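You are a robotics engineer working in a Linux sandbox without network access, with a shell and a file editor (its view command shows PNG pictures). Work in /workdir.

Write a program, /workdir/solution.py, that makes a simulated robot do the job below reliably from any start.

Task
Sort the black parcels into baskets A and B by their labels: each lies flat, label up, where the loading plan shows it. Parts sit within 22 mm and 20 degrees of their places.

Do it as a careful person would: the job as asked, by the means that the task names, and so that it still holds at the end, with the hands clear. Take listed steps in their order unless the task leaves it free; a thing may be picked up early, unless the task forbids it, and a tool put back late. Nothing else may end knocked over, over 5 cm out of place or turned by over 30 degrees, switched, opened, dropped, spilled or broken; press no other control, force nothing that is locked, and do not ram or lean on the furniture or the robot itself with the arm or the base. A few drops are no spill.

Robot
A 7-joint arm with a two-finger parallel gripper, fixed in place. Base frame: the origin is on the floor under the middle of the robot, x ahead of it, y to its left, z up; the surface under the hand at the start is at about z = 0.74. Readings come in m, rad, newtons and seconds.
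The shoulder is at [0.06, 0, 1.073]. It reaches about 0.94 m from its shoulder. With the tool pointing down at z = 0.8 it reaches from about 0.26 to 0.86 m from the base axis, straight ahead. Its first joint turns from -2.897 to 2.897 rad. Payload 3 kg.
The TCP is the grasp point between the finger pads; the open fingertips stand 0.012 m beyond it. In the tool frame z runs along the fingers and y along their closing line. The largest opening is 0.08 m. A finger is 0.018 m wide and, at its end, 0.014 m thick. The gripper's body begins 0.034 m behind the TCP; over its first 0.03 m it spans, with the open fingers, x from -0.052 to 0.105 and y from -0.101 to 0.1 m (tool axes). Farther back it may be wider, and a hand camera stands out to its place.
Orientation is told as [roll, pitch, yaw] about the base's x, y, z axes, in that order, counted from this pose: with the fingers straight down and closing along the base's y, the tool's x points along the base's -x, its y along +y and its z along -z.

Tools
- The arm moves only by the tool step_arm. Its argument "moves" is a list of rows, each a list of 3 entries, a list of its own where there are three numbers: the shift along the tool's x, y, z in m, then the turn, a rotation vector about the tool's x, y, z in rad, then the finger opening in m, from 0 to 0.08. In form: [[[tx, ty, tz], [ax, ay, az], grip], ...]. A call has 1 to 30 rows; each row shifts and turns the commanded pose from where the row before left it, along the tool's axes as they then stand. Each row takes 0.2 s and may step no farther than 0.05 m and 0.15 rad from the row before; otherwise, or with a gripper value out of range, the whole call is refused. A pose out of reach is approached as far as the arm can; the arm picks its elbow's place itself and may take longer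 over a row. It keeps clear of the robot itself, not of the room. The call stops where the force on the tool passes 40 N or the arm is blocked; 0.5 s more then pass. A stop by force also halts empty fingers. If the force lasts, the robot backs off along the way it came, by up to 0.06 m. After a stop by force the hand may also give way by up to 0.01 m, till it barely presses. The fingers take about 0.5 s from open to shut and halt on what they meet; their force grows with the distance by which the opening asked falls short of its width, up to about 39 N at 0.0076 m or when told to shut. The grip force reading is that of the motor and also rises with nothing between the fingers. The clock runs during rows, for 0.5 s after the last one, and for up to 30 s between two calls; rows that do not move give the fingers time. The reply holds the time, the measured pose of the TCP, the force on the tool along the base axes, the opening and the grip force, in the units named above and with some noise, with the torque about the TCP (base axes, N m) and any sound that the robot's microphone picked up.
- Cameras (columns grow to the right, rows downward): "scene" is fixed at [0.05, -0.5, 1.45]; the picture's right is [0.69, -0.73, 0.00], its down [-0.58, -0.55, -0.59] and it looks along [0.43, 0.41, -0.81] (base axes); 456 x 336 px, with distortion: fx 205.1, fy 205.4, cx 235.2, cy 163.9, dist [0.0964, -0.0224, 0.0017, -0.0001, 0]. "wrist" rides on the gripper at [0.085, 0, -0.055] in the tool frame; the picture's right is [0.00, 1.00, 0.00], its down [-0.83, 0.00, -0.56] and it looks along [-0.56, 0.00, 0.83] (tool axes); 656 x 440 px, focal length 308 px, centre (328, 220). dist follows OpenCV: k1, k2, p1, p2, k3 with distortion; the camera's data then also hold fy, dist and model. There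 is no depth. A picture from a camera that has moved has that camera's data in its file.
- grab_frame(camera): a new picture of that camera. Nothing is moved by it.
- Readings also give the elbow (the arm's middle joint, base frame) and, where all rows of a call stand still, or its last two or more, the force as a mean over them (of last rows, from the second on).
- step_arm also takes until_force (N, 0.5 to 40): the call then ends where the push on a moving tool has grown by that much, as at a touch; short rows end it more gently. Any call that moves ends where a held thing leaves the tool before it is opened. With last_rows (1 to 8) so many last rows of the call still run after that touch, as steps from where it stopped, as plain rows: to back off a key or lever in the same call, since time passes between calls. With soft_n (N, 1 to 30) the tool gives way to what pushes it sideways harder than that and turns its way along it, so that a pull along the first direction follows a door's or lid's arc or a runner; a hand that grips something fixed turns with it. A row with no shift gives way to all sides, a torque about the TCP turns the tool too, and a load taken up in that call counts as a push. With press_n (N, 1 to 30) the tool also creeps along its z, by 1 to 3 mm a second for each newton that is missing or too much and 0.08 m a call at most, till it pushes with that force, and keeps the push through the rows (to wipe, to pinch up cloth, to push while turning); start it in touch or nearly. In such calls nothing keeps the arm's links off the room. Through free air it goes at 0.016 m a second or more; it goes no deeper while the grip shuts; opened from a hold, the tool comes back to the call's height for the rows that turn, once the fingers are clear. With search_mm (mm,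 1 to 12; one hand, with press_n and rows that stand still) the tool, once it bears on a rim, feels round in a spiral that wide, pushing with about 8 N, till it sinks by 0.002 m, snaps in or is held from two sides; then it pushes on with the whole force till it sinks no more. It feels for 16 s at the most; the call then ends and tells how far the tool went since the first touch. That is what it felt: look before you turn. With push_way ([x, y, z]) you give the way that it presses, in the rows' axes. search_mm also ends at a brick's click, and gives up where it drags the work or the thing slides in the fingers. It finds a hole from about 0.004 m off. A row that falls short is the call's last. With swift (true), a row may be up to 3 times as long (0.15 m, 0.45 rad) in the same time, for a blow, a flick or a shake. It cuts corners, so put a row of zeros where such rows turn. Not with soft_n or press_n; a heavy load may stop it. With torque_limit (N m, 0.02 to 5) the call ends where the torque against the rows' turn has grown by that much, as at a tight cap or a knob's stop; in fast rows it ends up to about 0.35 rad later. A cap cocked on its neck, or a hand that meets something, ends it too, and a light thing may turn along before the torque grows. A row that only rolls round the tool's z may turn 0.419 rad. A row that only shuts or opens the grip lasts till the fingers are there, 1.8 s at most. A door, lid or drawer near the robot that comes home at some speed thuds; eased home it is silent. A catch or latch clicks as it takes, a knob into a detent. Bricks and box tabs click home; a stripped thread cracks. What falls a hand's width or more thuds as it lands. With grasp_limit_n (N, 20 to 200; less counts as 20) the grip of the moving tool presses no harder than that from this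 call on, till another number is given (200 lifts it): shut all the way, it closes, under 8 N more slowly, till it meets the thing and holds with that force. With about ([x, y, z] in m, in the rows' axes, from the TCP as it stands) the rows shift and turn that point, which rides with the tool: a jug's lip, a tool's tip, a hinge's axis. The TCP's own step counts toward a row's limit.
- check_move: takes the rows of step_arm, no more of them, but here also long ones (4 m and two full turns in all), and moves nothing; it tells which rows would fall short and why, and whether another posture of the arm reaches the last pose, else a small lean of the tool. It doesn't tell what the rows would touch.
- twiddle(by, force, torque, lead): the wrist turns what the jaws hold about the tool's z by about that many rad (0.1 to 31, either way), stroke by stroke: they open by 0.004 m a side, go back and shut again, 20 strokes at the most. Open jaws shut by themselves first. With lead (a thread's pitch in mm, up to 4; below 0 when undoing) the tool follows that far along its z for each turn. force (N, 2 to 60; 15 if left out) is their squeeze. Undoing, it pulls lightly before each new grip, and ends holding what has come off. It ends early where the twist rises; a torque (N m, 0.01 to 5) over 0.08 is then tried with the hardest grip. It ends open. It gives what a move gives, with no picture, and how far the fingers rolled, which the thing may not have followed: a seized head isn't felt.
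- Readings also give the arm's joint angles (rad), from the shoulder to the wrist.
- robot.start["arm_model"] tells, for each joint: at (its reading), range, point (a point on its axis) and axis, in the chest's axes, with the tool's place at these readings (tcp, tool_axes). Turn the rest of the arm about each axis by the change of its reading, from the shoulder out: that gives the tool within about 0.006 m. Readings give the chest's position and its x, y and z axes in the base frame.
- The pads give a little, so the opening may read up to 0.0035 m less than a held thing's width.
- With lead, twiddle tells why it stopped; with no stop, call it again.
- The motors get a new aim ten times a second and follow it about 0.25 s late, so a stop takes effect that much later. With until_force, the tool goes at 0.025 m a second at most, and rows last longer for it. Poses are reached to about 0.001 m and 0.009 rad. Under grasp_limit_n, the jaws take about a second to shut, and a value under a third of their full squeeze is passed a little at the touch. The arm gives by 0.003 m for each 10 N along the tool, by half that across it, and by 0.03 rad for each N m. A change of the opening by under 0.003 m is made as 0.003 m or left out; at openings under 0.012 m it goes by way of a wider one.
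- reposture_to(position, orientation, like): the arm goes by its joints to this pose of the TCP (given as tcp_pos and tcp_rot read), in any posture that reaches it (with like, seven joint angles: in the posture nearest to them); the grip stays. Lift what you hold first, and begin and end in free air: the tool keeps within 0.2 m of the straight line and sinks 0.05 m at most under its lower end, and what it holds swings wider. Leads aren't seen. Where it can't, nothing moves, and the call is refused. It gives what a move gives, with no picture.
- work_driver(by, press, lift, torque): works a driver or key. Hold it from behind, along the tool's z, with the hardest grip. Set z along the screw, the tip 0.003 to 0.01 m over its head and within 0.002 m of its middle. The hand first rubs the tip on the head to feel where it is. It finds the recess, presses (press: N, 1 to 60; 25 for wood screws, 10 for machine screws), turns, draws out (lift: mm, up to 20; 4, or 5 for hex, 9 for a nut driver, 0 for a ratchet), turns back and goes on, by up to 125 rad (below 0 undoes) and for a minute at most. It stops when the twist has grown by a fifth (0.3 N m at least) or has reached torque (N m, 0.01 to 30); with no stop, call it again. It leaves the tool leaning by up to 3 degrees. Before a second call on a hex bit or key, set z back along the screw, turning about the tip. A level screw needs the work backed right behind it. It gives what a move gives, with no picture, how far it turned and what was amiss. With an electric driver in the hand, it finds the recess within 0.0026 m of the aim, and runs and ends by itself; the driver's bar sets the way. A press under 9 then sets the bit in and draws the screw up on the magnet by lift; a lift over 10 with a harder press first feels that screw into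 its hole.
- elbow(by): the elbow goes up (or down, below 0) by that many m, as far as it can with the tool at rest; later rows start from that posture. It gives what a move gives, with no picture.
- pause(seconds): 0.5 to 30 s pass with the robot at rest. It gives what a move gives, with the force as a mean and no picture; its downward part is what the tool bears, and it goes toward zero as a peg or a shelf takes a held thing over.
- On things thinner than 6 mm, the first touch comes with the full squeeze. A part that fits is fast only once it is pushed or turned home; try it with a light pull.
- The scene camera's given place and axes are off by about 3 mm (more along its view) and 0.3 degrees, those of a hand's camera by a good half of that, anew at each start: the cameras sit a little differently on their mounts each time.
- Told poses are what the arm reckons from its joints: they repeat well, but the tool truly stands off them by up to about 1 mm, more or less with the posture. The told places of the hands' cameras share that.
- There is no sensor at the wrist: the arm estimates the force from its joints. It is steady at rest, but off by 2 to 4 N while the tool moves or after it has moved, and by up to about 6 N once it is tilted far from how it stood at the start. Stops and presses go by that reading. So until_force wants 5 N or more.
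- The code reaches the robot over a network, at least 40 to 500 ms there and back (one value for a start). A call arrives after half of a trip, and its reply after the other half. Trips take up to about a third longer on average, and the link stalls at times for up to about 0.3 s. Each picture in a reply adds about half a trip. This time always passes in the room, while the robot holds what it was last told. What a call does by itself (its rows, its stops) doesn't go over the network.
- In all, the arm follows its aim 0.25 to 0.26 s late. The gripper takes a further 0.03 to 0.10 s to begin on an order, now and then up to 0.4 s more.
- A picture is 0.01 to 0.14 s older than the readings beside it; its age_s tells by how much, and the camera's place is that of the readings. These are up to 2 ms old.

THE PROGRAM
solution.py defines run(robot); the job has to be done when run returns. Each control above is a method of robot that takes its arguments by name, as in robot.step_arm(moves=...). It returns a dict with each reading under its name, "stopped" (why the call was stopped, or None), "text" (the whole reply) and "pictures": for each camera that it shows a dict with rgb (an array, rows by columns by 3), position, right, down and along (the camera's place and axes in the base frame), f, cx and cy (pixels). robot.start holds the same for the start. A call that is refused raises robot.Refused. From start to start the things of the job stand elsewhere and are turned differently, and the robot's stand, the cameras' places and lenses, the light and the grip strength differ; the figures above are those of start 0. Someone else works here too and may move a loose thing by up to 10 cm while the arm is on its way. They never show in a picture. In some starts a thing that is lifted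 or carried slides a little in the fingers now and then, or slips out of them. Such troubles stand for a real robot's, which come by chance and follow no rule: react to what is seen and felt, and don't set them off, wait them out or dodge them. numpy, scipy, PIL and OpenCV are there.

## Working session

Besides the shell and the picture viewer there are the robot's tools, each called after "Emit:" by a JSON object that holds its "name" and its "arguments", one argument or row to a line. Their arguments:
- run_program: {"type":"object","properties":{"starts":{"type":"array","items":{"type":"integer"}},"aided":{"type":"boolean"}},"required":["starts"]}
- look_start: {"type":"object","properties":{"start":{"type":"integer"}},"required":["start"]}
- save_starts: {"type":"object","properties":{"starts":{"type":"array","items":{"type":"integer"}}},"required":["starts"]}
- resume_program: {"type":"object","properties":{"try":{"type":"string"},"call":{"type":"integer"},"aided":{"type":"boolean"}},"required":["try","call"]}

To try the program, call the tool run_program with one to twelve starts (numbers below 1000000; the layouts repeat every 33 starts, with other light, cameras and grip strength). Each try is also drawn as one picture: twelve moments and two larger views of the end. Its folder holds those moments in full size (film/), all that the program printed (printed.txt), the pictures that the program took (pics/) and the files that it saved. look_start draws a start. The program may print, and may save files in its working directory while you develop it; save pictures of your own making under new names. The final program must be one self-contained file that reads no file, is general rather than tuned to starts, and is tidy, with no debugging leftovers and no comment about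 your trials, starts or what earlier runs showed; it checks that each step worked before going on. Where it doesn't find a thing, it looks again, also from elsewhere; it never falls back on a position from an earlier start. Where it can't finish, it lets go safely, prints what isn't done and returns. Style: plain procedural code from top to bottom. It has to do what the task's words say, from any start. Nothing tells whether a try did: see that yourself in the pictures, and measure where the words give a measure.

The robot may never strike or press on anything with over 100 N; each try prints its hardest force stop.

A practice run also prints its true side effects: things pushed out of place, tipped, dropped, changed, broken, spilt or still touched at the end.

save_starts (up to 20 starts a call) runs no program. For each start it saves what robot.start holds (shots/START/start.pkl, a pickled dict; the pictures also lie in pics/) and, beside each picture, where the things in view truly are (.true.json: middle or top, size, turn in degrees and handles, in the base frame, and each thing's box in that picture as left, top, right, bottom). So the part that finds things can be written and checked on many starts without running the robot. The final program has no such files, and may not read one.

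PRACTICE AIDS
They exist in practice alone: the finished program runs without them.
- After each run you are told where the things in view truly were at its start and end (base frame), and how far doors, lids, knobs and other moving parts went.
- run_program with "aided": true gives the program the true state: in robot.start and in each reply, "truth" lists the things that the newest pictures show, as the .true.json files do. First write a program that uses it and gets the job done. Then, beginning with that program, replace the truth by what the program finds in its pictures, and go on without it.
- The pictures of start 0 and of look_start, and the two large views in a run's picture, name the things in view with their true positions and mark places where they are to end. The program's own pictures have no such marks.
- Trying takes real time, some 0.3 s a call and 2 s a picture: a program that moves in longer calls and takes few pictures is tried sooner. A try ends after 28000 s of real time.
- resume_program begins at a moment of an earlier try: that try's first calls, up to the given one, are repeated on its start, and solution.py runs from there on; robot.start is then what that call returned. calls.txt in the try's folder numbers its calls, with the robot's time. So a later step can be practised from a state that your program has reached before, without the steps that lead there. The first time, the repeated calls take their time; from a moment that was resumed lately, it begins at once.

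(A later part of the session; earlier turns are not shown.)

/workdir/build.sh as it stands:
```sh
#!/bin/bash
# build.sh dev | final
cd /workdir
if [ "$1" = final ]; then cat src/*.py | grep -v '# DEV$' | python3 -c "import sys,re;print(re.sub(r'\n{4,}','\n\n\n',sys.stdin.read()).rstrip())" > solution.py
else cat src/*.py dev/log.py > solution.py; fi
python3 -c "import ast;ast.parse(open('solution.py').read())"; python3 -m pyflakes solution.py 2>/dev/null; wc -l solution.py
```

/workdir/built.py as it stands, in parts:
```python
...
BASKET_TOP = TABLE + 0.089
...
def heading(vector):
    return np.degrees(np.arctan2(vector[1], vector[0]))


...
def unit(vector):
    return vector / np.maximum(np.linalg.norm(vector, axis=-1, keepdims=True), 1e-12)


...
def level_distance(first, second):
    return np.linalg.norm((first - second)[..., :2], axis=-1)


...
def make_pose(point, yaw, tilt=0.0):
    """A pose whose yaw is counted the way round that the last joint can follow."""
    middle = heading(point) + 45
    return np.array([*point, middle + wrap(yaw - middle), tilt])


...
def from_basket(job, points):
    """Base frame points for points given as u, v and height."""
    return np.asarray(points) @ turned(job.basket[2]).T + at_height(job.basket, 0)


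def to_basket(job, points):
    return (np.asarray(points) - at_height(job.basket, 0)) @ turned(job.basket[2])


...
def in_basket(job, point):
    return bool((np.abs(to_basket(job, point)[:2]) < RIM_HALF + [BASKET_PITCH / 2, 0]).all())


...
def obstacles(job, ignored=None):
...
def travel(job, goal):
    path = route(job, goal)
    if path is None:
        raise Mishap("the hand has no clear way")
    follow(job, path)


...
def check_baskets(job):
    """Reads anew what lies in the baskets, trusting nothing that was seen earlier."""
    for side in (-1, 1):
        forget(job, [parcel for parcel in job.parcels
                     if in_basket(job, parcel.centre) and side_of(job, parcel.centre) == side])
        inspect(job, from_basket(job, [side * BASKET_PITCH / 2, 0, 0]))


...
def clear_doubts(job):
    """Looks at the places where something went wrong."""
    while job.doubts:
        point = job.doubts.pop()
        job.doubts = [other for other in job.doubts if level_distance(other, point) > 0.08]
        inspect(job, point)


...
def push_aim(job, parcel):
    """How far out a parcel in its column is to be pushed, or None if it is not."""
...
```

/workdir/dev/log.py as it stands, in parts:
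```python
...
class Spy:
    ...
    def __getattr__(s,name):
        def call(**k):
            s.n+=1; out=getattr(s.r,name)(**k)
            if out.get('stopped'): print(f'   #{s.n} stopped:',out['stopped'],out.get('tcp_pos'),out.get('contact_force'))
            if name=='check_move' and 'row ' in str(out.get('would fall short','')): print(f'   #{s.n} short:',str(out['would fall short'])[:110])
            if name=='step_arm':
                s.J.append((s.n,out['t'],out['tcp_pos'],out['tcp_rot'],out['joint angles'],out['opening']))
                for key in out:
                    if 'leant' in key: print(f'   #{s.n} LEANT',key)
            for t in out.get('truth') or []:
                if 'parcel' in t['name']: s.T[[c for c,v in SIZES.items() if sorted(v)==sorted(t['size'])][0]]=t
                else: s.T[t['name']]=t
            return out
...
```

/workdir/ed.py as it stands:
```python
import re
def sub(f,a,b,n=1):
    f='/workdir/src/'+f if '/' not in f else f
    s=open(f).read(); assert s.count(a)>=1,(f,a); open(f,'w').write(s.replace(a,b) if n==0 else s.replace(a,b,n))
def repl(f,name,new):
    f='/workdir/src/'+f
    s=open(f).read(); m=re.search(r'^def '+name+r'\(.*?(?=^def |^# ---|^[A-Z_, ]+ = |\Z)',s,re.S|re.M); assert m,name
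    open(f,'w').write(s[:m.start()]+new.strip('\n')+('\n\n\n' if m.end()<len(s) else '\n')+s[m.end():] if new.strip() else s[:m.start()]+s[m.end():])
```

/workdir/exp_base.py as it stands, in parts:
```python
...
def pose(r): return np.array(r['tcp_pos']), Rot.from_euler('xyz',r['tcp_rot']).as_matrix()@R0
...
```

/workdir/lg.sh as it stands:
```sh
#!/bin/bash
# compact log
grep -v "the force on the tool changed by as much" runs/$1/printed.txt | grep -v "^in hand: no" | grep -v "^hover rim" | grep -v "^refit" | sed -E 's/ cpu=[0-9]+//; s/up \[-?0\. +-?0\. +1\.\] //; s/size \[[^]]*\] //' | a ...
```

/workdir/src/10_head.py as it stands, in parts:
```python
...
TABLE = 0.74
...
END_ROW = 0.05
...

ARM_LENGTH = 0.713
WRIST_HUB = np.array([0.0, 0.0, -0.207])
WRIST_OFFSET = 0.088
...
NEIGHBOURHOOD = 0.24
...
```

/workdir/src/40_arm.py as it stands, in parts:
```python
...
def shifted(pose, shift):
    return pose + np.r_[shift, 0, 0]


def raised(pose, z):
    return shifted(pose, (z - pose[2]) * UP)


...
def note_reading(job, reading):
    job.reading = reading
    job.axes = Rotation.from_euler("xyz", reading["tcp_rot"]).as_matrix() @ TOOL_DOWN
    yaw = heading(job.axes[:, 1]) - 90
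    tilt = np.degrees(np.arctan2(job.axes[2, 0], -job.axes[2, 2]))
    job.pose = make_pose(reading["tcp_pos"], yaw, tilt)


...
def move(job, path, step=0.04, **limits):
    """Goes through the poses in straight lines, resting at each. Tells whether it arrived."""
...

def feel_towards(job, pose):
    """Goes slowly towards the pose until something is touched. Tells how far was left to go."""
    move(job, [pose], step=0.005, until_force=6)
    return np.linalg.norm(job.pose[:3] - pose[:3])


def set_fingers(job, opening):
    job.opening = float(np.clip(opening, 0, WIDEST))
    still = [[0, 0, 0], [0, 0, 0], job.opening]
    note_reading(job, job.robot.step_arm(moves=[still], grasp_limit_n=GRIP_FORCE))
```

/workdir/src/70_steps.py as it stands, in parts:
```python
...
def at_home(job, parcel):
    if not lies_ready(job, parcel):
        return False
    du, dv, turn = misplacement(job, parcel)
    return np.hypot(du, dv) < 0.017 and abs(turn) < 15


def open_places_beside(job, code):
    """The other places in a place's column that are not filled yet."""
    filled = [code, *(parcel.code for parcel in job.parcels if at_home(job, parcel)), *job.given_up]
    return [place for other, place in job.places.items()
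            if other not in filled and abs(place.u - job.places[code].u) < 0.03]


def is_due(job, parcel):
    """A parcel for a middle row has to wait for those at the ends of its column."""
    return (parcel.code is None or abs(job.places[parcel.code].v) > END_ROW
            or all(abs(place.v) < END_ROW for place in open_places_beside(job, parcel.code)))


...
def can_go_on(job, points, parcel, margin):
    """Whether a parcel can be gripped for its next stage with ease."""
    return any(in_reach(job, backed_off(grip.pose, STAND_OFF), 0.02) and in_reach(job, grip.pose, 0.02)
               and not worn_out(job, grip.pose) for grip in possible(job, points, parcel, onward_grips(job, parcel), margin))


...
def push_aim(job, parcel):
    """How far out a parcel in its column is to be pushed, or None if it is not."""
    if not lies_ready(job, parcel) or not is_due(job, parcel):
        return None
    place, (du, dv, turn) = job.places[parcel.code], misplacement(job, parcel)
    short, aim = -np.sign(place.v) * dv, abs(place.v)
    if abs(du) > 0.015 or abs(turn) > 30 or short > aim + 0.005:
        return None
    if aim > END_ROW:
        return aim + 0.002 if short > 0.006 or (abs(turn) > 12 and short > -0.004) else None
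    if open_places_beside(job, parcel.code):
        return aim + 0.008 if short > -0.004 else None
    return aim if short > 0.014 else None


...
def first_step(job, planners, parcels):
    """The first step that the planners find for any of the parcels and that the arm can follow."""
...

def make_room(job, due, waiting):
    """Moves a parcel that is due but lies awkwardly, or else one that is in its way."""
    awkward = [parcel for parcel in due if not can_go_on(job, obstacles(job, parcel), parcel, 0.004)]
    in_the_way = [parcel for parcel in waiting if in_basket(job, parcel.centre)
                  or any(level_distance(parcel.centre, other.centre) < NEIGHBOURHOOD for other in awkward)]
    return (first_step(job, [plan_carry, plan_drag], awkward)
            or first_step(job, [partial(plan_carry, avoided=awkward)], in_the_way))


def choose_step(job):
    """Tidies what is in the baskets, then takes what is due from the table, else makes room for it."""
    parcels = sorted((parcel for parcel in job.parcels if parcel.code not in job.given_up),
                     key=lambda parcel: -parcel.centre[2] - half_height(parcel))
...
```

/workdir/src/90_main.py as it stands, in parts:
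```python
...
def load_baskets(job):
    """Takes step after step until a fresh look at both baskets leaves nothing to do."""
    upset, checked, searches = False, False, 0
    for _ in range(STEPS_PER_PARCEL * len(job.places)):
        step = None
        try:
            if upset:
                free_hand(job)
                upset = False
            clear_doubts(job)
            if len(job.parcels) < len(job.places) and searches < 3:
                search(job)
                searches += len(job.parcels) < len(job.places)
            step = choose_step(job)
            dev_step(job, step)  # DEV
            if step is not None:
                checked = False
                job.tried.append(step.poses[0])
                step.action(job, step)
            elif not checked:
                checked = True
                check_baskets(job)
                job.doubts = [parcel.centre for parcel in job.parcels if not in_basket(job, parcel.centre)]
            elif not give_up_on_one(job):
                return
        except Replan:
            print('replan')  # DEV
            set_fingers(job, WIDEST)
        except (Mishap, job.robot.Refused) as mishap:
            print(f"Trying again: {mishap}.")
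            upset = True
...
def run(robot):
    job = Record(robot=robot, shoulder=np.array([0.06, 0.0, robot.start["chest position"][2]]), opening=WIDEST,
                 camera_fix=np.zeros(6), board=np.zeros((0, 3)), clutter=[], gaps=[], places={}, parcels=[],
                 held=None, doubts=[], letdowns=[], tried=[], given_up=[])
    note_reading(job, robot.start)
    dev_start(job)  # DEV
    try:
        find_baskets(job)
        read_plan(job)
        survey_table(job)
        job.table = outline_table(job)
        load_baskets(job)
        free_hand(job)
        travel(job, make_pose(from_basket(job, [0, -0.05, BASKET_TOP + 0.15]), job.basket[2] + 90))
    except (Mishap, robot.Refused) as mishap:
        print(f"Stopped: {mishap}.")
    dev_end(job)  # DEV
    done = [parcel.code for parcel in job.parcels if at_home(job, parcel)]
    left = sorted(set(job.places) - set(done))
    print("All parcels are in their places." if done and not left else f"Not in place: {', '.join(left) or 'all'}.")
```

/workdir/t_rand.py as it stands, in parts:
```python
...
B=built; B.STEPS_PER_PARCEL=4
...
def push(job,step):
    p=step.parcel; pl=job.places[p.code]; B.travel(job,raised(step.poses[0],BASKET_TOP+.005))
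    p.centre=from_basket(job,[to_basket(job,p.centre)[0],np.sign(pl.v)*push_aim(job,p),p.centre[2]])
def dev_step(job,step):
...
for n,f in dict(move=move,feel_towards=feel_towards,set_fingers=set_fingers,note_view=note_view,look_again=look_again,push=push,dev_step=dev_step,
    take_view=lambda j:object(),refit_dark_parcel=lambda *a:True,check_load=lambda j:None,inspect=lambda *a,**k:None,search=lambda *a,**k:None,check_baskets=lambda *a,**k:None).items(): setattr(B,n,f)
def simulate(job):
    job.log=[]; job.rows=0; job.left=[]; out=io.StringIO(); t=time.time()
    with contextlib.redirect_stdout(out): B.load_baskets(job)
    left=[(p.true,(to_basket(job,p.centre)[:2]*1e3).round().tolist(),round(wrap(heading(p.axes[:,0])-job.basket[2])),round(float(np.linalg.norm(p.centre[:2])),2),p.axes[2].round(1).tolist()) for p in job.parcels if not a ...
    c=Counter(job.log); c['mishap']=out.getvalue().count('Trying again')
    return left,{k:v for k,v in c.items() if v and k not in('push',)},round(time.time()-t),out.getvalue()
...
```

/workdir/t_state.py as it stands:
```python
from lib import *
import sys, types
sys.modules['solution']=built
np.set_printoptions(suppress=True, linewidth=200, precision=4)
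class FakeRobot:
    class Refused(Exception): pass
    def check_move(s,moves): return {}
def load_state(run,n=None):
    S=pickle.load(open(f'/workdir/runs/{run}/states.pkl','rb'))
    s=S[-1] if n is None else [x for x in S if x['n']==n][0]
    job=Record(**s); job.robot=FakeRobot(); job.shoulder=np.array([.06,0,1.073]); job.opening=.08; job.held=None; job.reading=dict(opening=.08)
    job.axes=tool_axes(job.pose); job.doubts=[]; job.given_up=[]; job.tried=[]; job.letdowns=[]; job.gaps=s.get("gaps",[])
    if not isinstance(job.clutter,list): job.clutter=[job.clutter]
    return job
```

```bash
cd /workdir && export OMP_NUM_THREADS=1; rm -rf src_bak3; cp -r src src_bak3; python3 - <<'E'
from ed import *
sub('70_steps.py','''        return aim + 0.002 if short > 0.006 or (abs(turn) > 12 and short > -0.004) else None
    if open_places_beside(job, parcel.code):
        return aim + 0.008 if short > -0.004 else None
''','''        return aim + 0.002 if short > 0.005 or (abs(turn) > 12 and short > -0.004) else None
    if open_places_beside(job, parcel.code):
        return aim + 0.013 if short > -0.008 else None
''')
sub('70_steps.py','np.hypot(du, dv) < 0.017','np.hypot(du, dv) < 0.018')
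repl('70_steps.py','make_room','''
def make_room(job, due, waiting):
    """Moves a parcel that is due but lies awkwardly, or else one that is in its way on the table or in the basket."""
    awkward = [parcel for parcel in due if not can_go_on(job, obstacles(job, parcel), parcel, 0.004)]
    in_the_way = [parcel for parcel in waiting if in_basket(job, parcel.centre)
                  or any(level_distance(parcel.centre, other.centre) < NEIGHBOURHOOD for other in awkward)]
    blocked = {parcel.code for parcel in due} - {parcel.code for parcel in awkward}
    crowding = [parcel for parcel in job.parcels if at_home(job, parcel) and abs(job.places[parcel.code].v) < END_ROW
                and blocked & set(open_places_beside(job, parcel.code))]
    return (first_step(job, [plan_carry, plan_drag], awkward)
            or first_step(job, [partial(plan_carry, avoided=awkward)], in_the_way + crowding))
''')
repl('70_steps.py','open_places_beside','''
def open_places_beside(job, code):
    """The codes of the other places in a place's column that are not filled yet."""
    filled = [code, *(parcel.code for parcel in job.parcels if at_home(job, parcel)), *job.given_up]
    return [other for other, place in job.places.items()
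            if other not in filled and abs(place.u - job.places[code].u) < 0.03]
''')
sub('70_steps.py','all(abs(place.v) < END_ROW for place in open_places_beside(job, parcel.code)))','all(abs(job.places[code].v) < END_ROW for code in open_places_beside(job, parcel.code)))')
repl('40_arm.py','feel_towards','''
def feel_towards(job, pose):
    """Goes slowly towards the pose until something is touched. Tells how far was left to go."""
    if move(job, [shifted(pose, 0.012 * unit(job.pose[:3] - pose[:3]))], step=0.005, until_force=6):
        move(job, [pose], step=0.003, until_force=6)
    return np.linalg.norm(job.pose[:3] - pose[:3])


def unwind(job):
    """Takes a twist out of the arm's shoulder, high above everything, before it runs into a joint's limit."""
    if abs(job.reading["joint angles"][2]) > 1.2:
        move(job, [raised(job.pose, max(job.pose[2], FREE_HEIGHT))])
        joints = job.reading["joint angles"]
        like = [np.radians(heading(job.pose)), 0.0, 0.0, joints[3], 0.0, 1.0, np.radians(heading(job.pose) - job.pose[3])]
        print('unwind',np.round(joints,2),end=' ')  # DEV
        if job.pose[2] > FREE_HEIGHT - 0.05:
            note_reading(job, job.robot.reposture_to(position=job.reading["tcp_pos"],
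                                                     orientation=job.reading["tcp_rot"], like=like))
        print(np.round(job.reading["joint angles"],2))  # DEV
''')
sub('10_head.py','ARM_LENGTH = 0.713\n','FREE_HEIGHT = TABLE + 0.34\nARM_LENGTH = 0.713\n')
E
sed -n '/^def load_baskets/,/^def run/p' src/90_main.py | head -5
```

```text
def load_baskets(job):
    """Takes step after step until a fresh look at both baskets leaves nothing to do."""
    upset, checked, searches = False, False, 0
    for _ in range(STEPS_PER_PARCEL * len(job.places)):
        step = None
```

```bash
cd /workdir && export OMP_NUM_THREADS=1; python3 - <<'E'
from ed import *
sub('90_main.py','''    upset, checked, searches = False, False, 0
''','''    upset, checked, searches, checks = False, False, 0, 0
''')
sub('90_main.py','''                upset = False
            clear_doubts(job)
''','''                upset = False
            unwind(job)
            clear_doubts(job)
''')
sub('90_main.py','''                checked = True
                check_baskets(job)
''','''                checked, checks = True, checks + 1
                job.tried = [] if checks < 3 else job.tried
                check_baskets(job)
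''')
sub('90_main.py','''        travel(job, make_pose(from_basket(job, [0, -0.05, BASKET_TOP + 0.15]), job.basket[2] + 90))
''','''        move(job, [raised(job.pose, FREE_HEIGHT)])
''')
sub('/workdir/t_rand.py',"take_view=lambda j:object(),","take_view=lambda j:object(),unwind=lambda j:None,")
sub('/workdir/t_rand.py',"np.sign(pl.v)*push_aim(job,p),","np.sign(pl.v)*(push_aim(job,p)-np.random.uniform(0,.005)),")
E
./build.sh dev; cat > t_b3b.py <<'E'
from t_rand import *
job=load_state('018_start4',814)
for p in job.parcels: p.true=p.code
r=simulate(job); print(r[3],r[:3])
job=load_state('018_start4',814)
for p in job.parcels: p.true=p.code
old=B.plan_push; B.plan_push=lambda job,pts,p: old(job,pts,p) if p.code!='B5' or to_basket(job,p.centre)[1]>-.033 else iter(())
r=simulate(job); print(r[3],r[:3])
E
python3 t_b3b.py; timeout 500 python3 t_rand.py w 0 24
```

```text
1848 solution.py
stow B3 [491. -41. 751.] -141 r 0.62 | [(491, -41, 756, 39, 0), (75, 25, 759, -180, 0)]
 ([], {'stow': 1}, 3)
 ([('B3', [491.0, -41.0], -141, 0.62, [0.0, 0.0, 1.0])], {}, 4)
0 start10 [] {'turn': 4, 'stow': 13, 'carry': 5, 'drag': 2} 35
1 start2 [] {'stow': 13, 'turn': 8, 'carry': 7, 'drag': 1} 45
2 start3 [] {'stow': 13, 'turn': 7, 'carry': 5} 33
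3 start6 [] {'stow': 13, 'turn': 9, 'carry': 4, 'drag': 3} 44
4 start0 [] {'stow': 13, 'carry': 4, 'turn': 7} 30
5 start1 [] {'stow': 13, 'turn': 11, 'carry': 10, 'drag': 1} 46
6 start4 [] {'turn': 14, 'stow': 13, 'carry': 7, 'drag': 2} 51
7 start5 [] {'stow': 13, 'turn': 10, 'carry': 7} 39
8 start7 [] {'stow': 13, 'turn': 6, 'carry': 7, 'drag': 1} 37
9 start10 [] {'stow': 13, 'turn': 8, 'carry': 6, 'drag': 1} 43
10 start2 [] {'stow': 13, 'turn': 8, 'carry': 6, 'drag': 1} 37
12 start6 [] {'turn': 8, 'stow': 13, 'carry': 5} 30
11 start3 [] {'stow': 13, 'carry': 7, 'turn': 10, 'drag': 1} 39
14 start1 [] {'turn': 10, 'stow': 13, 'carry': 5, 'drag': 1} 33
13 start0 [] {'stow': 13, 'carry': 12, 'turn': 8} 42
15 start4 [] {'turn': 9, 'stow': 13, 'carry': 9} 37
16 start5 [] {'stow': 13, 'carry': 4, 'turn': 9, 'drag': 1} 34
17 start7 [] {'stow': 13, 'carry': 8, 'turn': 7, 'drag': 1} 34
18 start10 [] {'stow': 13, 'carry': 10, 'turn': 6, 'drag': 1} 45
19 start2 [] {'turn': 7, 'stow': 13, 'carry': 2, 'drag': 1} 27
21 start6 [] {'stow': 13, 'carry': 6, 'turn': 6} 29
20 start3 [] {'stow': 13, 'turn': 16, 'carry': 6, 'drag': 2} 51
22 start0 [] {'stow': 13, 'turn': 11, 'carry': 8, 'drag': 1} 48
23 start1 [] {'stow': 13, 'turn': 12, 'carry': 6, 'drag': 1} 41
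failed 0 of 24
```

```bash
cd /workdir && export OMP_NUM_THREADS=1; python3 - <<'E'
from ed import *
repl('70_steps.py','make_room','''
def make_room(job, due, waiting):
    """Moves a parcel that is due but lies awkwardly, or else one that is in its way."""
    awkward = [parcel for parcel in due if not can_go_on(job, obstacles(job, parcel), parcel, 0.004)]
    in_the_way = [parcel for parcel in waiting if in_basket(job, parcel.centre)
                  or any(level_distance(parcel.centre, other.centre) < NEIGHBOURHOOD for other in awkward)]
    return (first_step(job, [plan_carry, plan_drag], awkward)
            or first_step(job, [partial(plan_carry, avoided=awkward)], in_the_way))
''')
sub('/workdir/dev/log.py',"            if out.get('stopped'): print(","            if out.get('stopped') and 'as much as was asked' not in out['stopped']: print(")
E
./build.sh dev
```

```text
1845 solution.py
```

Emit:
{"name": "run_program", "arguments": {
  "starts": [37,44,12,14]
}}

```text
start 37: the program ran to its end; ended at 1260 s after 820 calls; force stops 0; side effects: none; picture: runs/019_start37/film.png
truly, at the start (base frame, m): 
truly, at the end (base frame, m): route parcel middle [0.252, 0.594, 0.755], turned -45.0 degrees; route parcel middle [0.32, 0.526, 0.759], turned -45.0 degrees; route parcel middle [0.214, 0.554, 0.756], turned -45.0 degrees; route parcel middle [0.27, 0.474, 0.757], turned -45.0 degrees; route parcel middle [0.166, 0.504, 0.754], turned -45.0 degrees; route parcel middle [0.221, 0.424, 0.758], turned -44.0 degrees; route parcel middle [0.115, 0.453, 0.76], turned -45.0 degrees; route parcel middle [0.425, 0.418, 0.758], turned -45.0 degrees; route parcel middle [0.493, 0.355, 0.757], turned -44.0 degrees; route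 parcel middle [0.376, 0.369, 0.754], turned -45.0 degrees; route parcel middle [0.455, 0.315, 0.756], turned -44.0 degrees; route parcel middle [0.327, 0.319, 0.759], turned -44.0 degrees; route parcel middle [0.406, 0.265, 0.755], turned -45.0 degrees; double basket middle [0.304, 0.403, 0.785], turned -45.0 degrees
truly, parts that move: brown mailer right inner wall turns from 90 (shut) to 0 (open) degrees: 0 at the start, 0 to 0 on the way, 0 at the end
 [77. 35. 30.] | [(-386, 175, 759, -111, 18), (-350, 150, 759, -51, 18)]
== #542 t=820 cpu=57 n=13 stow A6 [-350.  149.  755.] yaw 131 up [0. 0. 1.] size [77. 35. 30.] | [(-350, 149, 756, 131, 0), (-76, -27, 759, 0, 0)]
in hand: no label
hover rim [ 0.1 -0.2  0.4] 0.83
== #567 t=861 cpu=60 n=13 push A6 [-74. -26. 758.] yaw 0 up [0. 0. 1.] size [77. 35. 30.] | [(-75, 14, 759, 0, 0), (-75, -10, 759, 0, 0)]
== #580 t=880 cpu=62 n=13 carry B2 [-327. -134.  754.] yaw 87 up [0. 0. 1.] size [69. 39. 28.] | [(-327, -134, 756, -3, 0), (-375, -125, 756, -33, 0)]
== #602 t=918 cpu=64 n=13 stow B2 [-375. -124.  754.] yaw 57 up [0. 0. 1.] size [69. 39. 28.] | [(-375, -124, 756, 57, 0), (169, 27, 759, 0, 0)]
in hand: no label
hover rim [ 0.6 -0.7  0.1] 0.78
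== #627 t=959 cpu=67 n=13 push B2 [169.  26. 757.] yaw 0 up [0. 0. 1.] size [69. 39. 28.] | [(169, -27, 759, 0, 0), (169, 27, 759, 0, 0), (169, -3, 759, 0, 0), (169, 27, 759, 0, 0)]
== #644 t=985 cpu=68 n=13 stow B4 [-400.    1.  754.] yaw 95 up [0. 0. 1.] size [73. 36. 27.] | [(-400, 1, 756, 95, 0), (169, 27, 759, 0, 0)]
in hand: no label
hover rim [ 1.  -0.8 -0.1] 0.85
== #668 t=1021 cpu=71 n=13 push B4 [169.  27. 756.] yaw 0 up [0. 0. 1.] size [73. 36. 26.] | [(169, -13, 759, 0, 0), (169, 10, 759, 0, 0)]
== #681 t=1041 cpu=73 n=13 carry A4 [-501.  120.  753.] yaw -36 up [0. 0. 1.] size [86. 39. 27.] | [(-493, 114, 759, -36, 18), (-367, -31, 759, -36, 18)]
== #703 t=1077 cpu=75 n=13 stow A4 [-376.  -24.  753.] yaw -37 up [0. 0. 1.] size [86. 39. 27.] | [(-376, -24, 756, -37, 0), (-76, 27, 759, 0, 0)]
in hand: no label
hover rim [ 5.  -5.3 -1.6] 0.82
== #731 t=1125 cpu=80 n=13 drag B6 [330. -83. 752.] yaw -76 up [0. 0. 1.] size [80. 42. 25.] | [(330, -83, 777, 150, 0), (350, -83, 777, 150, 0)]
unwind [ 2.55  0.5  -2.15  2.36 -0.02  1.11 -1.48] [ 0.13 -0.27  0.35  2.34 -0.36  1.18 -1.2 ]
== #748 t=1158 cpu=82 n=13 carry B6 [349. -84. 752.] yaw -76 up [0. 0. 1.] size [80. 42. 25.] | [(354, -103, 756, 104, 0), (389, -39, 756, 134, 0)]
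== #769 t=1184 cpu=83 n=13 stow B6 [374. -24. 752.] yaw -46 up [0. 0. 1.] size [80. 42. 25.] | [(374, -24, 756, -46, 0), (169, -27, 759, 0, 0)]
in hand [ 2.4  0.7 -0.1] 0.5
hover rim [ 0.8 -2.   0.2] 0.87
== #793 t=1221 cpu=86 n=13 check
== #817 t=1256 cpu=93 n=13 check
END # 820 t 1259.8 cpu 93
A1 -3,1,0 | A2 0,1,1 | A3 -0,11,0 | A4 1,-6,-0 | A5 2,6,-0 | A6 2,-12,1 | A7 1,-1,-0 | B1 1,-0,1 | B2 -1,2,1 | B3 0,-6,0 | B4 -1,12,1 | B5 1,-11,1 | B6 -0,7,-0 | 
All parcels are in their places.

start 44: the program ran to its end; ended at 1340 s after 738 calls; force stops 0; side effects: none; picture: runs/019_start44/film.png
truly, at the start (base frame, m): 
truly, at the end (base frame, m): route parcel middle [0.546, 0.04, 0.755], turned -90.0 degrees; route parcel middle [0.545, -0.056, 0.759], turned -89.0 degrees; route parcel middle [0.491, 0.04, 0.756], turned -90.0 degrees; route parcel middle [0.475, -0.055, 0.757], turned -90.0 degrees; route parcel middle [0.423, 0.04, 0.754], turned -90.0 degrees; route parcel middle [0.404, -0.056, 0.758], turned -89.0 degrees; route parcel middle [0.353, 0.04, 0.76], turned -90.0 degrees; route parcel middle [0.545, -0.204, 0.758], turned -89.0 degrees; route parcel middle [0.545, -0.3, 0.757], turned -89.0 degrees; route parcel middle [0.491, -0.204, 0.754], turned -90.0 degrees; route parcel middle [0.491, -0.3, 0.756], turned -89.0 degrees; route parcel middle [0.422, -0.207, 0.759], turned -90.0 degrees; route parcel middle [0.422, -0.3, 0.755], turned -90.0 degrees; double basket middle [0.45, -0.13, 0.785], turned -90.0 degrees; loading plan middle [0.782, -0.167, 0.873], turned -85.0 degrees
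truly, parts that move: brown mailer right outer wall turns from 90 (shut) to 0 (open) degrees: -0 at the start, -0 to -0 on the way, -0 at the end; brown mailer right inner wall turns from 90 (shut) to 0 (open) degrees: 0 at the start, 0 to 0 on the way, 0 at the end
 0.4 [-0.1  0.2 -0. ] [0.75 0.79 0.9  0.96]
== #508 t=919 cpu=51 n=13 carry None [375.  26. 753.] yaw -6 up [ 0. -0. -1.] size [65. 38. 27.] | [(391, 25, 759, 174, -30), (-374, 105, 789, 84, 60)]
refit [-1.  -0.6 -0. ] 0.1 [-0.7 -0.5 -0. ] [0.74 0.77 0.87 0.94]
refit [-1.4 -1.4  0.7] 0.0 [ 1.3 -0.  -0.4] [0.29 0.34 0.8  0.91]
== #530 t=962 cpu=53 n=13 carry None [-375.   99.  773.] yaw 148 up [ 1. -0. -0.] size [66. 37. 27.] | [(-375, 93, 790, 84, -45), (-373, 117, 759, 84, 45)]
refit [-0.6  0.1 -0.1] 0.5 [-0.2  0.  -1.1] [0.34 0.35 0.76 0.8 ]
unwind [-0.56  0.99  1.48  1.42 -0.62  1.84  0.98] [0.09 0.42 0.33 1.45 0.08 1.68 0.51]
== #553 t=1004 cpu=55 n=13 drag B6 [337. -87. 752.] yaw 92 up [0. 0. 1.] size [81. 43. 25.] | [(337, -87, 777, 150, 0), (357, -87, 777, 150, 0)]
== #568 t=1030 cpu=57 n=13 stow B6 [358. -86. 752.] yaw 92 up [0. 0. 1.] size [81. 43. 25.] | [(358, -86, 756, 92, 0), (170, -27, 759, 0, 0)]
in hand [ 2.  -0.6 -0.7] 0.5
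hover rim [ 0.4 -1.1 -0.1] 0.91
== #592 t=1073 cpu=61 n=13 drag A1 [395. 292. 751.] yaw -171 up [0. 0. 1.] size [85. 41. 22.] | [(393, 285, 777, 75, -32), (330, 222, 777, 75, -32)]
== #607 t=1102 cpu=62 n=13 stow A1 [331. 226. 752.] yaw -171 up [0. 0. 1.] size [85. 41. 24.] | [(331, 226, 756, 9, 0), (-169, 26, 759, -180, 0)]
in hand [-0.4 -0.6 -0.5] 0.1
hover rim [ 0.   0.7 -0.1] 1.0
== #632 t=1147 cpu=65 n=13 push A1 [-169.   26.  755.] yaw 0 up [0. 0. 1.] size [85. 41. 24.] | [(-169, -27, 759, -180, 0), (-169, 27, 759, -180, 0), (-169, -2, 759, -180, 0), (-169, 27, 759, -180, 0)]
== #649 t=1178 cpu=66 n=13 stow A3 [-375.  100.  753.] yaw -99 up [0. 0. 1.] size [66. 37. 25.] | [(-375, 100, 756, 81, 0), (-170, 26, 759, -180, 0)]
in hand [-1.4  0.  -0.5] -0.1
hover rim [-0.4  1.  -0. ] 1.0
== #673 t=1222 cpu=69 n=13 push A3 [-170.   27.  756.] yaw 0 up [ 0. -0.  1.] size [66. 37. 25.] | [(-169, -14, 759, -180, 0), (-169, 10, 759, -180, 0)]
== #686 t=1246 cpu=70 n=13 stow A5 [ 442. -120.  751.] yaw 49 up [0. 0. 1.] size [72. 45. 22.] | [(442, -120, 756, -131, 0), (-170, -27, 759, -180, 0)]
in hand [ 0.3 -0.4  0. ] 0.5
hover rim [-0.3  0.8 -0.2] 1.0
== #709 t=1290 cpu=72 n=13 check
unwind [-1.57 -0.43  0.99  2.29  0.17  1.13 -1.5 ] [-0.54 -0.22  0.05  2.29 -0.2   1.14 -1.2 ]
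== #735 t=1336 cpu=79 n=13 check
END # 738 t 1340.2 cpu 79
A1 -1,-1,0 | A2 1,-1,1 | A3 -0,9,0 | A4 -0,-7,-0 | A5 -0,5,0 | A6 1,-13,1 | A7 0,0,0 | B1 -1,-2,1 | B2 -0,-2,1 | B3 -1,9,-0 | B4 0,8,1 | B5 1,4,-0 | B6 1,5,0 | 
All parcels are in their places.

start 12: the program ran to its end; ended at 1710 s after 960 calls; force stops 0; side effects: none; picture: runs/019_start12/film.png
truly, at the start (base frame, m): 
truly, at the end (base frame, m): route parcel middle [0.289, 0.558, 0.755], turned -45.0 degrees; route parcel middle [0.352, 0.49, 0.759], turned -44.0 degrees; route parcel middle [0.239, 0.508, 0.756], turned -45.0 degrees; route parcel middle [0.317, 0.453, 0.757], turned -45.0 degrees; route parcel middle [0.191, 0.46, 0.754], turned -46.0 degrees; route parcel middle [0.268, 0.406, 0.758], turned -45.0 degrees; route parcel middle [0.153, 0.421, 0.76], turned -45.0 degrees; route parcel middle [0.46, 0.381, 0.758], turned -45.0 degrees; route parcel middle [0.528, 0.318, 0.757], turned -44.0 degrees; route parcel middle [0.423, 0.347, 0.754], turned -45.0 degrees; route parcel middle [0.488, 0.28, 0.756], turned -44.0 degrees; route parcel middle [0.375, 0.298, 0.759], turned -45.0 degrees; route parcel middle [0.441, 0.232, 0.755], turned -45.0 degrees; double basket middle [0.34, 0.369, 0.785], turned -45.0 degrees; loading plan middle [0.611, 0.546, 0.873], turned -51.0 degrees
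truly, parts that move: brown mailer right inner wall turns from 90 (shut) to 0 (open) degrees: 0 at the start, 0 to 0 on the way, 0 at the end
696 t=1230 cpu=97 n=13 carry None [400. -25. 773.] yaw 49 up [ 1. -0.  0.] size [66. 37. 27.] | [(399, -30, 790, 78, -45), (391, 55, 759, 18, 45)]
refit [-1.5 -1.5  0.4] 1.0 [ 0.9  0.1 -2.4] [0.28 0.33 0.66 0.8 ]
== #717 t=1266 cpu=98 n=13 stow A3 [373.  51. 754.] yaw 20 up [0. 0. 1.] size [66. 37. 27.] | [(373, 51, 756, -160, 0), (-170, 26, 759, -180, 0)]
in hand: no label
hover rim [-0.3  1.2  0.2] 1.0
== #742 t=1310 cpu=102 n=13 carry A4 [-487.  134.  753.] yaw 93 up [0. 0. 1.] size [86. 41. 27.] | [(-488, 144, 759, -87, 18), (-425, -40, 759, -87, 18)]
== #763 t=1344 cpu=103 n=13 stow A4 [-425.  -50.  753.] yaw 93 up [0. 0. 1.] size [86. 41. 27.] | [(-425, -50, 756, 93, 0), (-75, 24, 759, 0, 0)]
in hand: no label
hover rim [ 1.1 -1.3 -0.4] 1.0
== #788 t=1389 cpu=106 n=13 push A4 [-76.  26. 756.] yaw 0 up [0. 0. 1.] size [86. 41. 27.] | [(-76, -17, 759, 0, 0), (-76, 7, 759, 0, 0)]
== #801 t=1412 cpu=112 n=13 drag B6 [ 315. -109.  768.] yaw 92 up [0.07 0.   1.  ] size [81. 44. 24.] | [(315, -109, 792, 135, 0), (365, -109, 792, 135, 0)]
replan
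== #806 t=1426 cpu=114 n=13 drag A6 [-303.  180.  755.] yaw -96 up [0. 0. 1.] size [79. 36. 30.] | [(-303, 180, 782, -75, 0), (-289, 194, 782, -75, 0)]
== #821 t=1453 cpu=116 n=13 stow A6 [-290.  194.  755.] yaw -95 up [0. 0. 1.] size [79. 36. 30.] | [(-289, 204, 756, -95, 0), (-85, -27, 759, 0, 0)]
in hand: no label
hover rim [ 2.5 -2.4 -0.2] 0.4
== #846 t=1500 cpu=120 n=13 carry B5 [-311.   84.  755.] yaw -117 up [0. 0. 1.] size [67. 42. 29.] | [(-311, 84, 756, -27, 0), (-375, 25, 756, -57, 0)]
== #868 t=1541 cpu=121 n=13 stow B5 [-376.   26.  755.] yaw -148 up [0. 0. 1.] size [67. 42. 29.] | [(-376, 26, 756, 32, 0), (75, -27, 759, -180, 0)]
in hand: no label
hover rim [-1.8  1.9 -0.3] 0.82
== #893 t=1590 cpu=125 n=13 drag B6 [ 304. -128.  752.] yaw 95 up [0. 0. 1.] size [81. 44. 24.] | [(304, -128, 776, 135, 0), (372, -110, 776, 135, 0)]
unwind [ 2.14  0.51 -1.94  2.25  0.04  1.16 -1.46] [-0.03 -0.17  0.34  2.23 -0.38  1.23 -1.11]
== #910 t=1623 cpu=126 n=13 stow B6 [ 373. -111.  752.] yaw 94 up [0. 0. 1.] size [81. 44. 24.] | [(373, -111, 756, 94, 0), (170, -27, 759, 0, 0)]
in hand: no label
hover rim [ 1.1 -0.8  0. ] 0.97
== #933 t=1662 cpu=129 n=13 check
== #957 t=1705 cpu=139 n=13 check
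END # 960 t 1709.9 cpu 139
A1 -1,0,0 | A2 -2,-2,1 | A3 -0,-5,-0 | A4 -2,11,-0 | A5 -0,-10,-1 | A6 -2,7,0 | A7 -0,1,0 | B1 1,-2,0 | B2 -1,1,1 | B3 -1,11,0 | B4 -1,10,1 | B5 -1,6,0 | B6 -1,7,0 | 
All parcels are in their places.

start 14: the program ran to its end; ended at 1224 s after 737 calls; force stops 0; side effects: none; picture: runs/019_start14/film.png
truly, at the start (base frame, m): 
truly, at the end (base frame, m): route parcel middle [0.489, -0.282, 0.759], turned -134.0 degrees; route parcel middle [0.442, -0.232, 0.757], turned -135.0 degrees; route parcel middle [0.381, -0.39, 0.758], turned -135.0 degrees; route parcel middle [0.316, -0.459, 0.757], turned -134.0 degrees; route parcel middle [0.346, -0.35, 0.754], turned -135.0 degrees; route parcel middle [0.279, -0.418, 0.756], turned -134.0 degrees; route parcel middle [0.296, -0.304, 0.759], turned -135.0 degrees; route parcel middle [0.23, -0.37, 0.755], turned -135.0 degrees; double basket middle [0.368, -0.269, 0.785], turned -135.0 degrees; loading plan middle [0.591, -0.539, 0.873], turned -133.0 degrees
truly, parts that move: brown mailer right inner wall turns from 90 (shut) to 0 (open) degrees: 0 at the start, 0 to 0 on the way, 0 at the end
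t [-0.7  1.5 -0.1] 1.0 [-0.4  2.7 -0.2] [0.73 0.79 0.94 0.94]
refit [ 2.5 -0.7  0.5] 0.4 [ 1.  -0.4 -0.5] [0.24 0.31 0.69 0.89]
== #469 t=765 cpu=51 n=13 carry None [423. -72. 773.] yaw -139 up [-1.  0.  0.] size [65. 37. 26.] | [(425, -66, 789, -102, -45), (380, 59, 759, -72, 45)]
refit [-0.8  0.9 -0.1] 4.5 [-0.2  0.3 -0.1] [0.31 0.33 0.74 0.79]
== #491 t=810 cpu=52 n=13 stow A3 [375.  74. 754.] yaw -72 up [0. 0. 1.] size [65. 37. 27.] | [(375, 74, 756, 108, 0), (-170, 26, 759, -180, 0)]
in hand [-1.1 -0.  -0.3] 0.0
hover rim [1.2 0.4 0.1] 1.0
== #515 t=850 cpu=56 n=13 carry B5 [-295.   65.  755.] yaw -116 up [0. 0. 1.] size [66. 40. 29.] | [(-304, 69, 759, -26, -18), (-383, 144, 759, 34, -18)]
== #537 t=893 cpu=59 n=13 stow B5 [-376.  151.  755.] yaw -55 up [0. 0. 1.] size [66. 40. 30.] | [(-376, 151, 756, 125, 0), (75, -27, 759, 180, 0)]
in hand: no label
hover rim [ 0.4 -0.  -0. ] 0.83
== #561 t=931 cpu=62 n=13 carry B2 [-333. -136.  754.] yaw 11 up [0. 0. 1.] size [70. 40. 27.] | [(-333, -136, 759, 11, 18), (-375, 150, 759, 41, 18)]
== #583 t=967 cpu=64 n=13 stow B2 [-376.  151.  754.] yaw 39 up [0. 0. 1.] size [70. 40. 28.] | [(-376, 151, 756, 39, 0), (170, 27, 759, 0, 0)]
in hand: no label
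hover rim [-0.2 -1.2 -0.1] 1.0
== #607 t=1004 cpu=67 n=13 push B2 [170.  27. 757.] yaw 0 up [0. 0. 1.] size [70. 40. 28.] | [(170, -27, 759, 0, 0), (169, 27, 759, 0, 0), (169, -1, 759, 0, 0), (169, 27, 759, 0, 0)]
== #624 t=1032 cpu=68 n=13 stow B4 [-401.  -25.  753.] yaw -58 up [0. 0. 1.] size [74. 36. 27.] | [(-401, -25, 756, -58, 0), (170, 27, 759, 0, 0)]
in hand: no label
hover rim [-0.4 -1.1 -0.1] 1.0
== #650 t=1084 cpu=71 n=13 push B4 [170.  27. 756.] yaw 0 up [0. 0. 1.] size [74. 36. 27.] | [(170, -13, 759, 0, 0), (170, 10, 759, 0, 0)]
== #663 t=1105 cpu=73 n=13 carry B6 [ 340. -109.  753.] yaw 113 up [0. 0. 1.] size [80. 43. 25.] | [(344, -118, 759, -67, 18), (379, -59, 759, -67, 18)]
unwind [-0.8  -0.42 -0.92  2.37  0.11  0.92  1.75] [-1.59 -0.25 -0.19  2.36  0.46  0.99  1.5 ]
== #686 t=1140 cpu=74 n=13 stow B6 [374. -50. 753.] yaw 114 up [0. 0. 1.] size [80. 43. 25.] | [(374, -50, 756, 114, 0), (170, -26, 759, 0, 0)]
in hand: no label
hover rim [-0.5 -0.7 -0. ] 1.0
== #710 t=1181 cpu=77 n=13 check
== #734 t=1220 cpu=85 n=13 check
END # 737 t 1223.9 cpu 85
A1 -1,-0,0 | A2 -1,-2,1 | A3 -0,-5,0 | A4 -3,-5,1 | A5 -0,-10,-0 | A6 -0,-11,1 | A7 -2,-1,-0 | B1 2,-1,1 | B2 1,2,1 | B3 -3,10,0 | B4 -2,11,1 | B5 0,7,-0 | B6 -1,7,0 | 
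All parcels are in their places.
```

View /workdir/runs/019_start14/film.png

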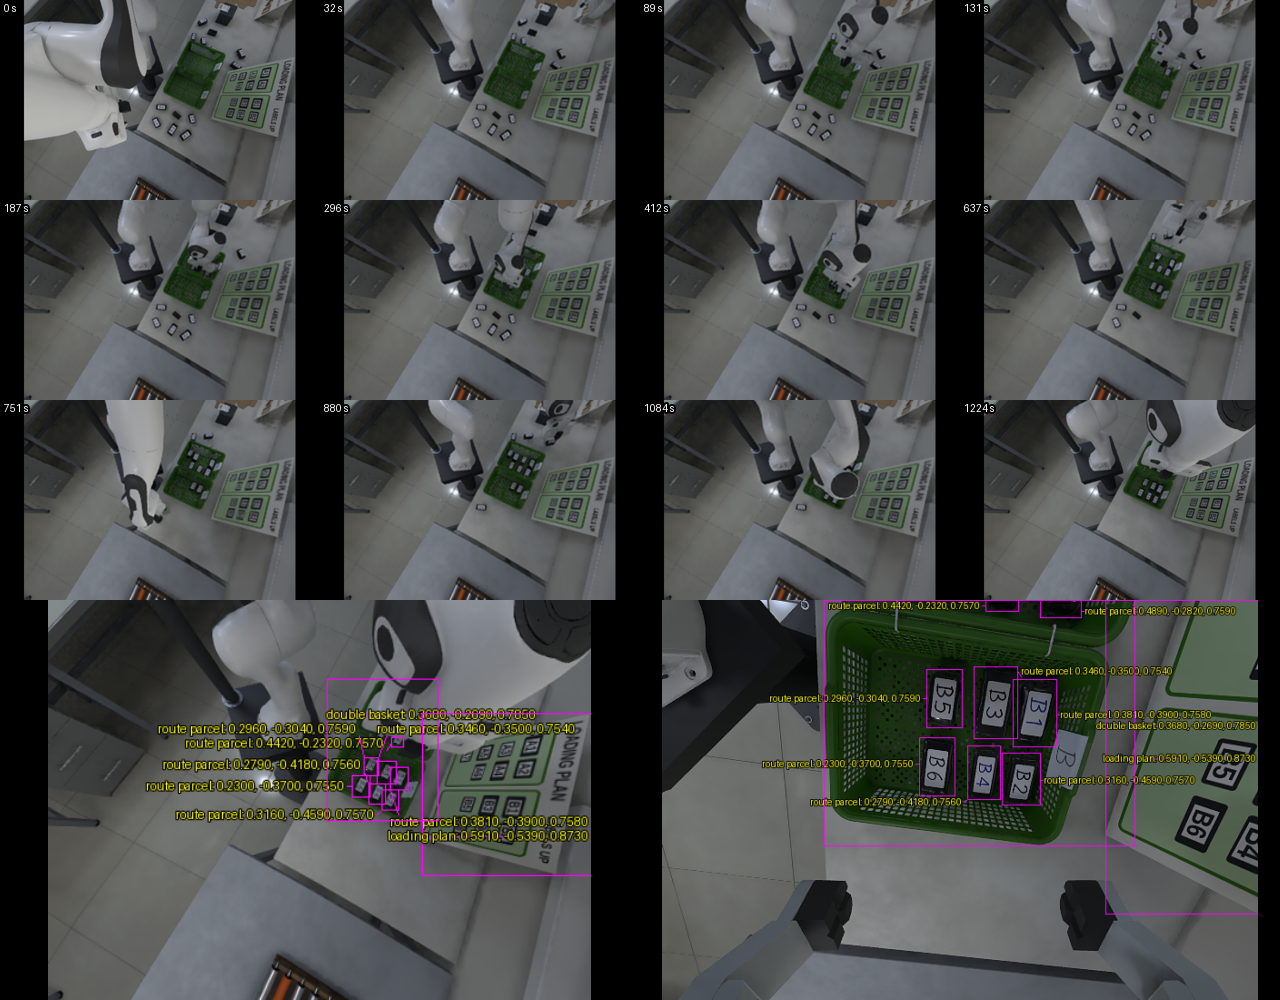

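```bash
cd /workdir && export OMP_NUM_THREADS=1; python3 t_arm.py 019_start37 019_start44 019_start12 019_start14 | awk '!s[$1 $3 $4 $6]++' | head -8; for r in 019_start37 019_start44 019_start12 019_start14; do echo "=== $r"; ./lg.sh $r 200 | grep -B1 -A2 "Trying\|replan\|LEANT\|short\|Stopped" | grep -v "^--" | cut -c1-200; grep -c unwind runs/$r/printed.txt; done
```

```text
run n pos tilt rel | gap part table | rollerr bend q6 swivel model
start37 511 [-398, -19, 760] 45 -37 18 1 93 44 4 69 -57 10
start37 510 [-399, -20, 768] 45 -37 26 1 102 44 5 69 -56 16
start37 235 [396, 179, 790] -45 -95 33 1 120 5 72 62 34 13
start44 538 [-375, 92, 790] -45 -30 39 1 121 48 -21 74 -66 29
start44 539 [-375, 91, 790] -45 -30 39 1 121 48 -21 74 -66 29
start37 234 [388, 184, 799] -45 -95 43 1 130 7 74 63 30 18
start37 534 [-351, 151, 759] 18 7 46 0 135 19 32 25 -17 15
=== 019_start37
   #59 stopped: stopped in row 3: the held thing left the tool; the commanded pose is now the measured one [0.2035, 0.5428, 0.8738] [-1.3, -0.5, 3.6]
Trying again: a move ended early (stopped in row 3: the held thing left the tool; the commanded pose is now the measured one).
   merits 0.94 0.93 blob [-457.   -2.  753.] [ 0.  0. -1.] [73. 34. 26.] 2.0 0.95
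== #83 t=116 n=13 push A1 [-173.   31.  755.] yaw 11 | [(-17
== #348 t=524 n=13 stow A5 [ 444. -149.  751.] yaw -111 | [(444, -149, 756, 69, 0), (-170, -27, 759, -180, 0)]
Trying again: a parcel is not where it was.
== #364 t=546 n=13 stow A5 [ 521. -144.  751.] yaw -113 | [(521, -144, 756, 67, 0), (-170, -27, 759, -180, 0)]
in hand [-0.4  0.6 -0.8] 0.0
   #399 stopped: stopped in row 4: the held thing left the tool; the commanded pose is now the measured one [-0.0402, 0.706, 0.8115] [2.7, -3.4, 1.5]
Trying again: a move ended early (stopped in row 4: the held thing left the tool; the commanded pose is now the measured one).
   merits 0.52 0.52 blob [-457.   -6.  754.] [ 0.  0. -1.] [73. 35. 27.] 3.0 0.69
== #412 t=615 n=13 carry A2 [-335.  -44.  755.] yaw 180 | [(-335, -44, 759, 180, 18), (-375, 0, 759, 90, 18)]
3
=== 019_start44
== #331 t=594 n=13 stow A4 [-389.  120.  753.] yaw 64 | [(-389, 120, 756, 64, 0), (-75, 27, 759, 0, 0)]
   #355 short: row 7, 8, 9, 10 (row 7: the arm would meet the robot's body; short by 0.006 m and 0.052 rad; another posture o
== #357 t=636 n=13 carry None [-457.    8.  753.] yaw 70 up [ 0.  0. -1.] | [(-450, 27, 759, 70, 45), (-427, -5, 797, 70, -45)]
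== #378 t=677 n=13 carry None [-425.    0.  777.] yaw 146 up [ 1.  0. -0.] | [(-423, 6, 797, -110, -45), (-382, -69, 759, -110, 45)]
3
=== 019_start12
   #55 stopped: stopped in row 10: the held thing left the tool; the commanded pose is now the measured one [0.2622, 0.4679, 0.877] [-0.5, 0.3, 1.3]
Trying again: a move ended early (stopped in row 10: the held thing left the tool; the commanded pose is now the measured one).
   merits -0.12 0.14 blob [-171.  421.  791.] [ 0.47  0.33 -0.82] [75. 38. 19.] 2.0 0.78
   merits -0.05 -0.06 blob [-83. 297. 773.] [-1.  0.  0.] [66. 37. 27.] 1.8 1.0
   #263 stopped: stopped in row 10: the held thing left the tool; the commanded pose is now the measured one [0.2122, 0.4119, 0.8737] [0.3, 0.7, 0.6]
Trying again: a move ended early (stopped in row 10: the held thing left the tool; the commanded pose is now the measured one).
== #287 t=481 n=13 drag B2 [-183.  -75.  757.] yaw 51 | [(-180, -28, 785, 0, 17), (-136, -3, 785, 0, 17)]
== #302 t=511 n=13 carry B2 [-140.  -51.  757.] yaw 51 | [(-127, -35, 759, -129, 0), (-365, -87, 756, -39, 0)]
== #529 t=928 n=13 carry None [307.  65. 759.] yaw 74 up [0. 1. 0.] | [(307, 65, 761, 164, 0), (350, 50, 761, -166, 0)]
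Trying again: the fingers did not close on the parcel.
   merits 0.8 0.81 blob [267. 156. 754.] [ 0.  0. -1.] [66. 42. 27.] 3.0 0.94
== #552 t=970 n=13 carry A7 [367. 206. 756.] yaw 63 | [(367, 206, 756, 153, 0), (375, 75, 756, 153, 0)]
== #801 t=1412 n=13 drag B6 [ 315. -109.  768.] yaw 92 up [0.07 0.   1.  ] | [(315, -109, 792, 135, 0), (365, -109, 792, 135, 0)]
replan
== #806 t=1426 n=13 drag A6 [-303.  180.  755.] yaw -96 | [(-303, 180, 782, -75, 0), (-289, 194, 782, -75, 0)]
== #821 t=1453 n=13 stow A6 [-290.  194.  755.] yaw -95 | [(-289, 204, 756, -95, 0), (-85, -27, 759, 0, 0)]
1
=== 019_start14
basket [   0.3684   -0.2681 -134.9732] [ 2.  -1.3 -0.4 -0.7  3.5 -0.6] 0.98 tags 2.11
   #32 short: row 2, 3 (row 2: joint 1 at its end (1 is at the shoulder); short by 0.292 m and 0.262 rad; another posture of
   #33 short: row 2, 3 (row 2: joint 1 at its end (1 is at the shoulder); short by 0.292 m and 0.262 rad; another posture of
   #34 short: row 2, 3 (row 2: joint 1 at its end (1 is at the shoulder); short by 0.292 m and 0.262 rad; another posture of
   #35 short: row 2, 3 (row 2: joint 1 at its end (1 is at the shoulder); short by 0.292 m and 0.262 rad; another posture of
   #36 short: row 2, 3 (row 2: joint 1 at its end (1 is at the shoulder); short by 0.292 m and 0.262 rad; another posture of
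   #37 short: row 2, 3 (row 2: joint 1 at its end (1 is at the shoulder); short by 0.292 m and 0.262 rad; another posture of
   #38 short: row 2, 3 (row 2: joint 1 at its end (1 is at the shoulder); short by 0.29 m and 0.262 rad; another posture of 
   #39 short: row 2, 3 (row 2: joint 1 at its end (1 is at the shoulder); short by 0.285 m and 0.262 rad; another posture of
   #40 short: row 2, 3 (row 2: joint 1 at its end (1 is at the shoulder); short by 0.286 m and 0.262 rad; another posture of
   merits 0.55 0.56 blob [341.  24. 754.] [ 0.  0. -1.] [65. 35. 27.] 3.8 0.92
   merits 0.66 0.61 blob [-447.   -9.  753.] [ 0.  0. -1.] [72. 36. 27.] 2.7 0.91
== #282 t=452 n=13 carry None [-447.   -8.  753.] yaw 93 up [ 0.  0. -1.] | [(-448, 12, 759, 93, 45), (-403, -30, 796, 63, -45)]
Trying again: the fingers did not close on the parcel.
   merits 0.84 0.75 blob [-527.  -60.  753.] [ 0.  0. -1.] [74. 36. 26.] 3.0 0.93
== #305 t=488 n=13 carry None [-527.  -60.  753.] yaw 92 up [ 0.  0. -1.] | [(-526, -81, 759, -88, 45), (-425, 6, 798, -88, -45)]
2
```

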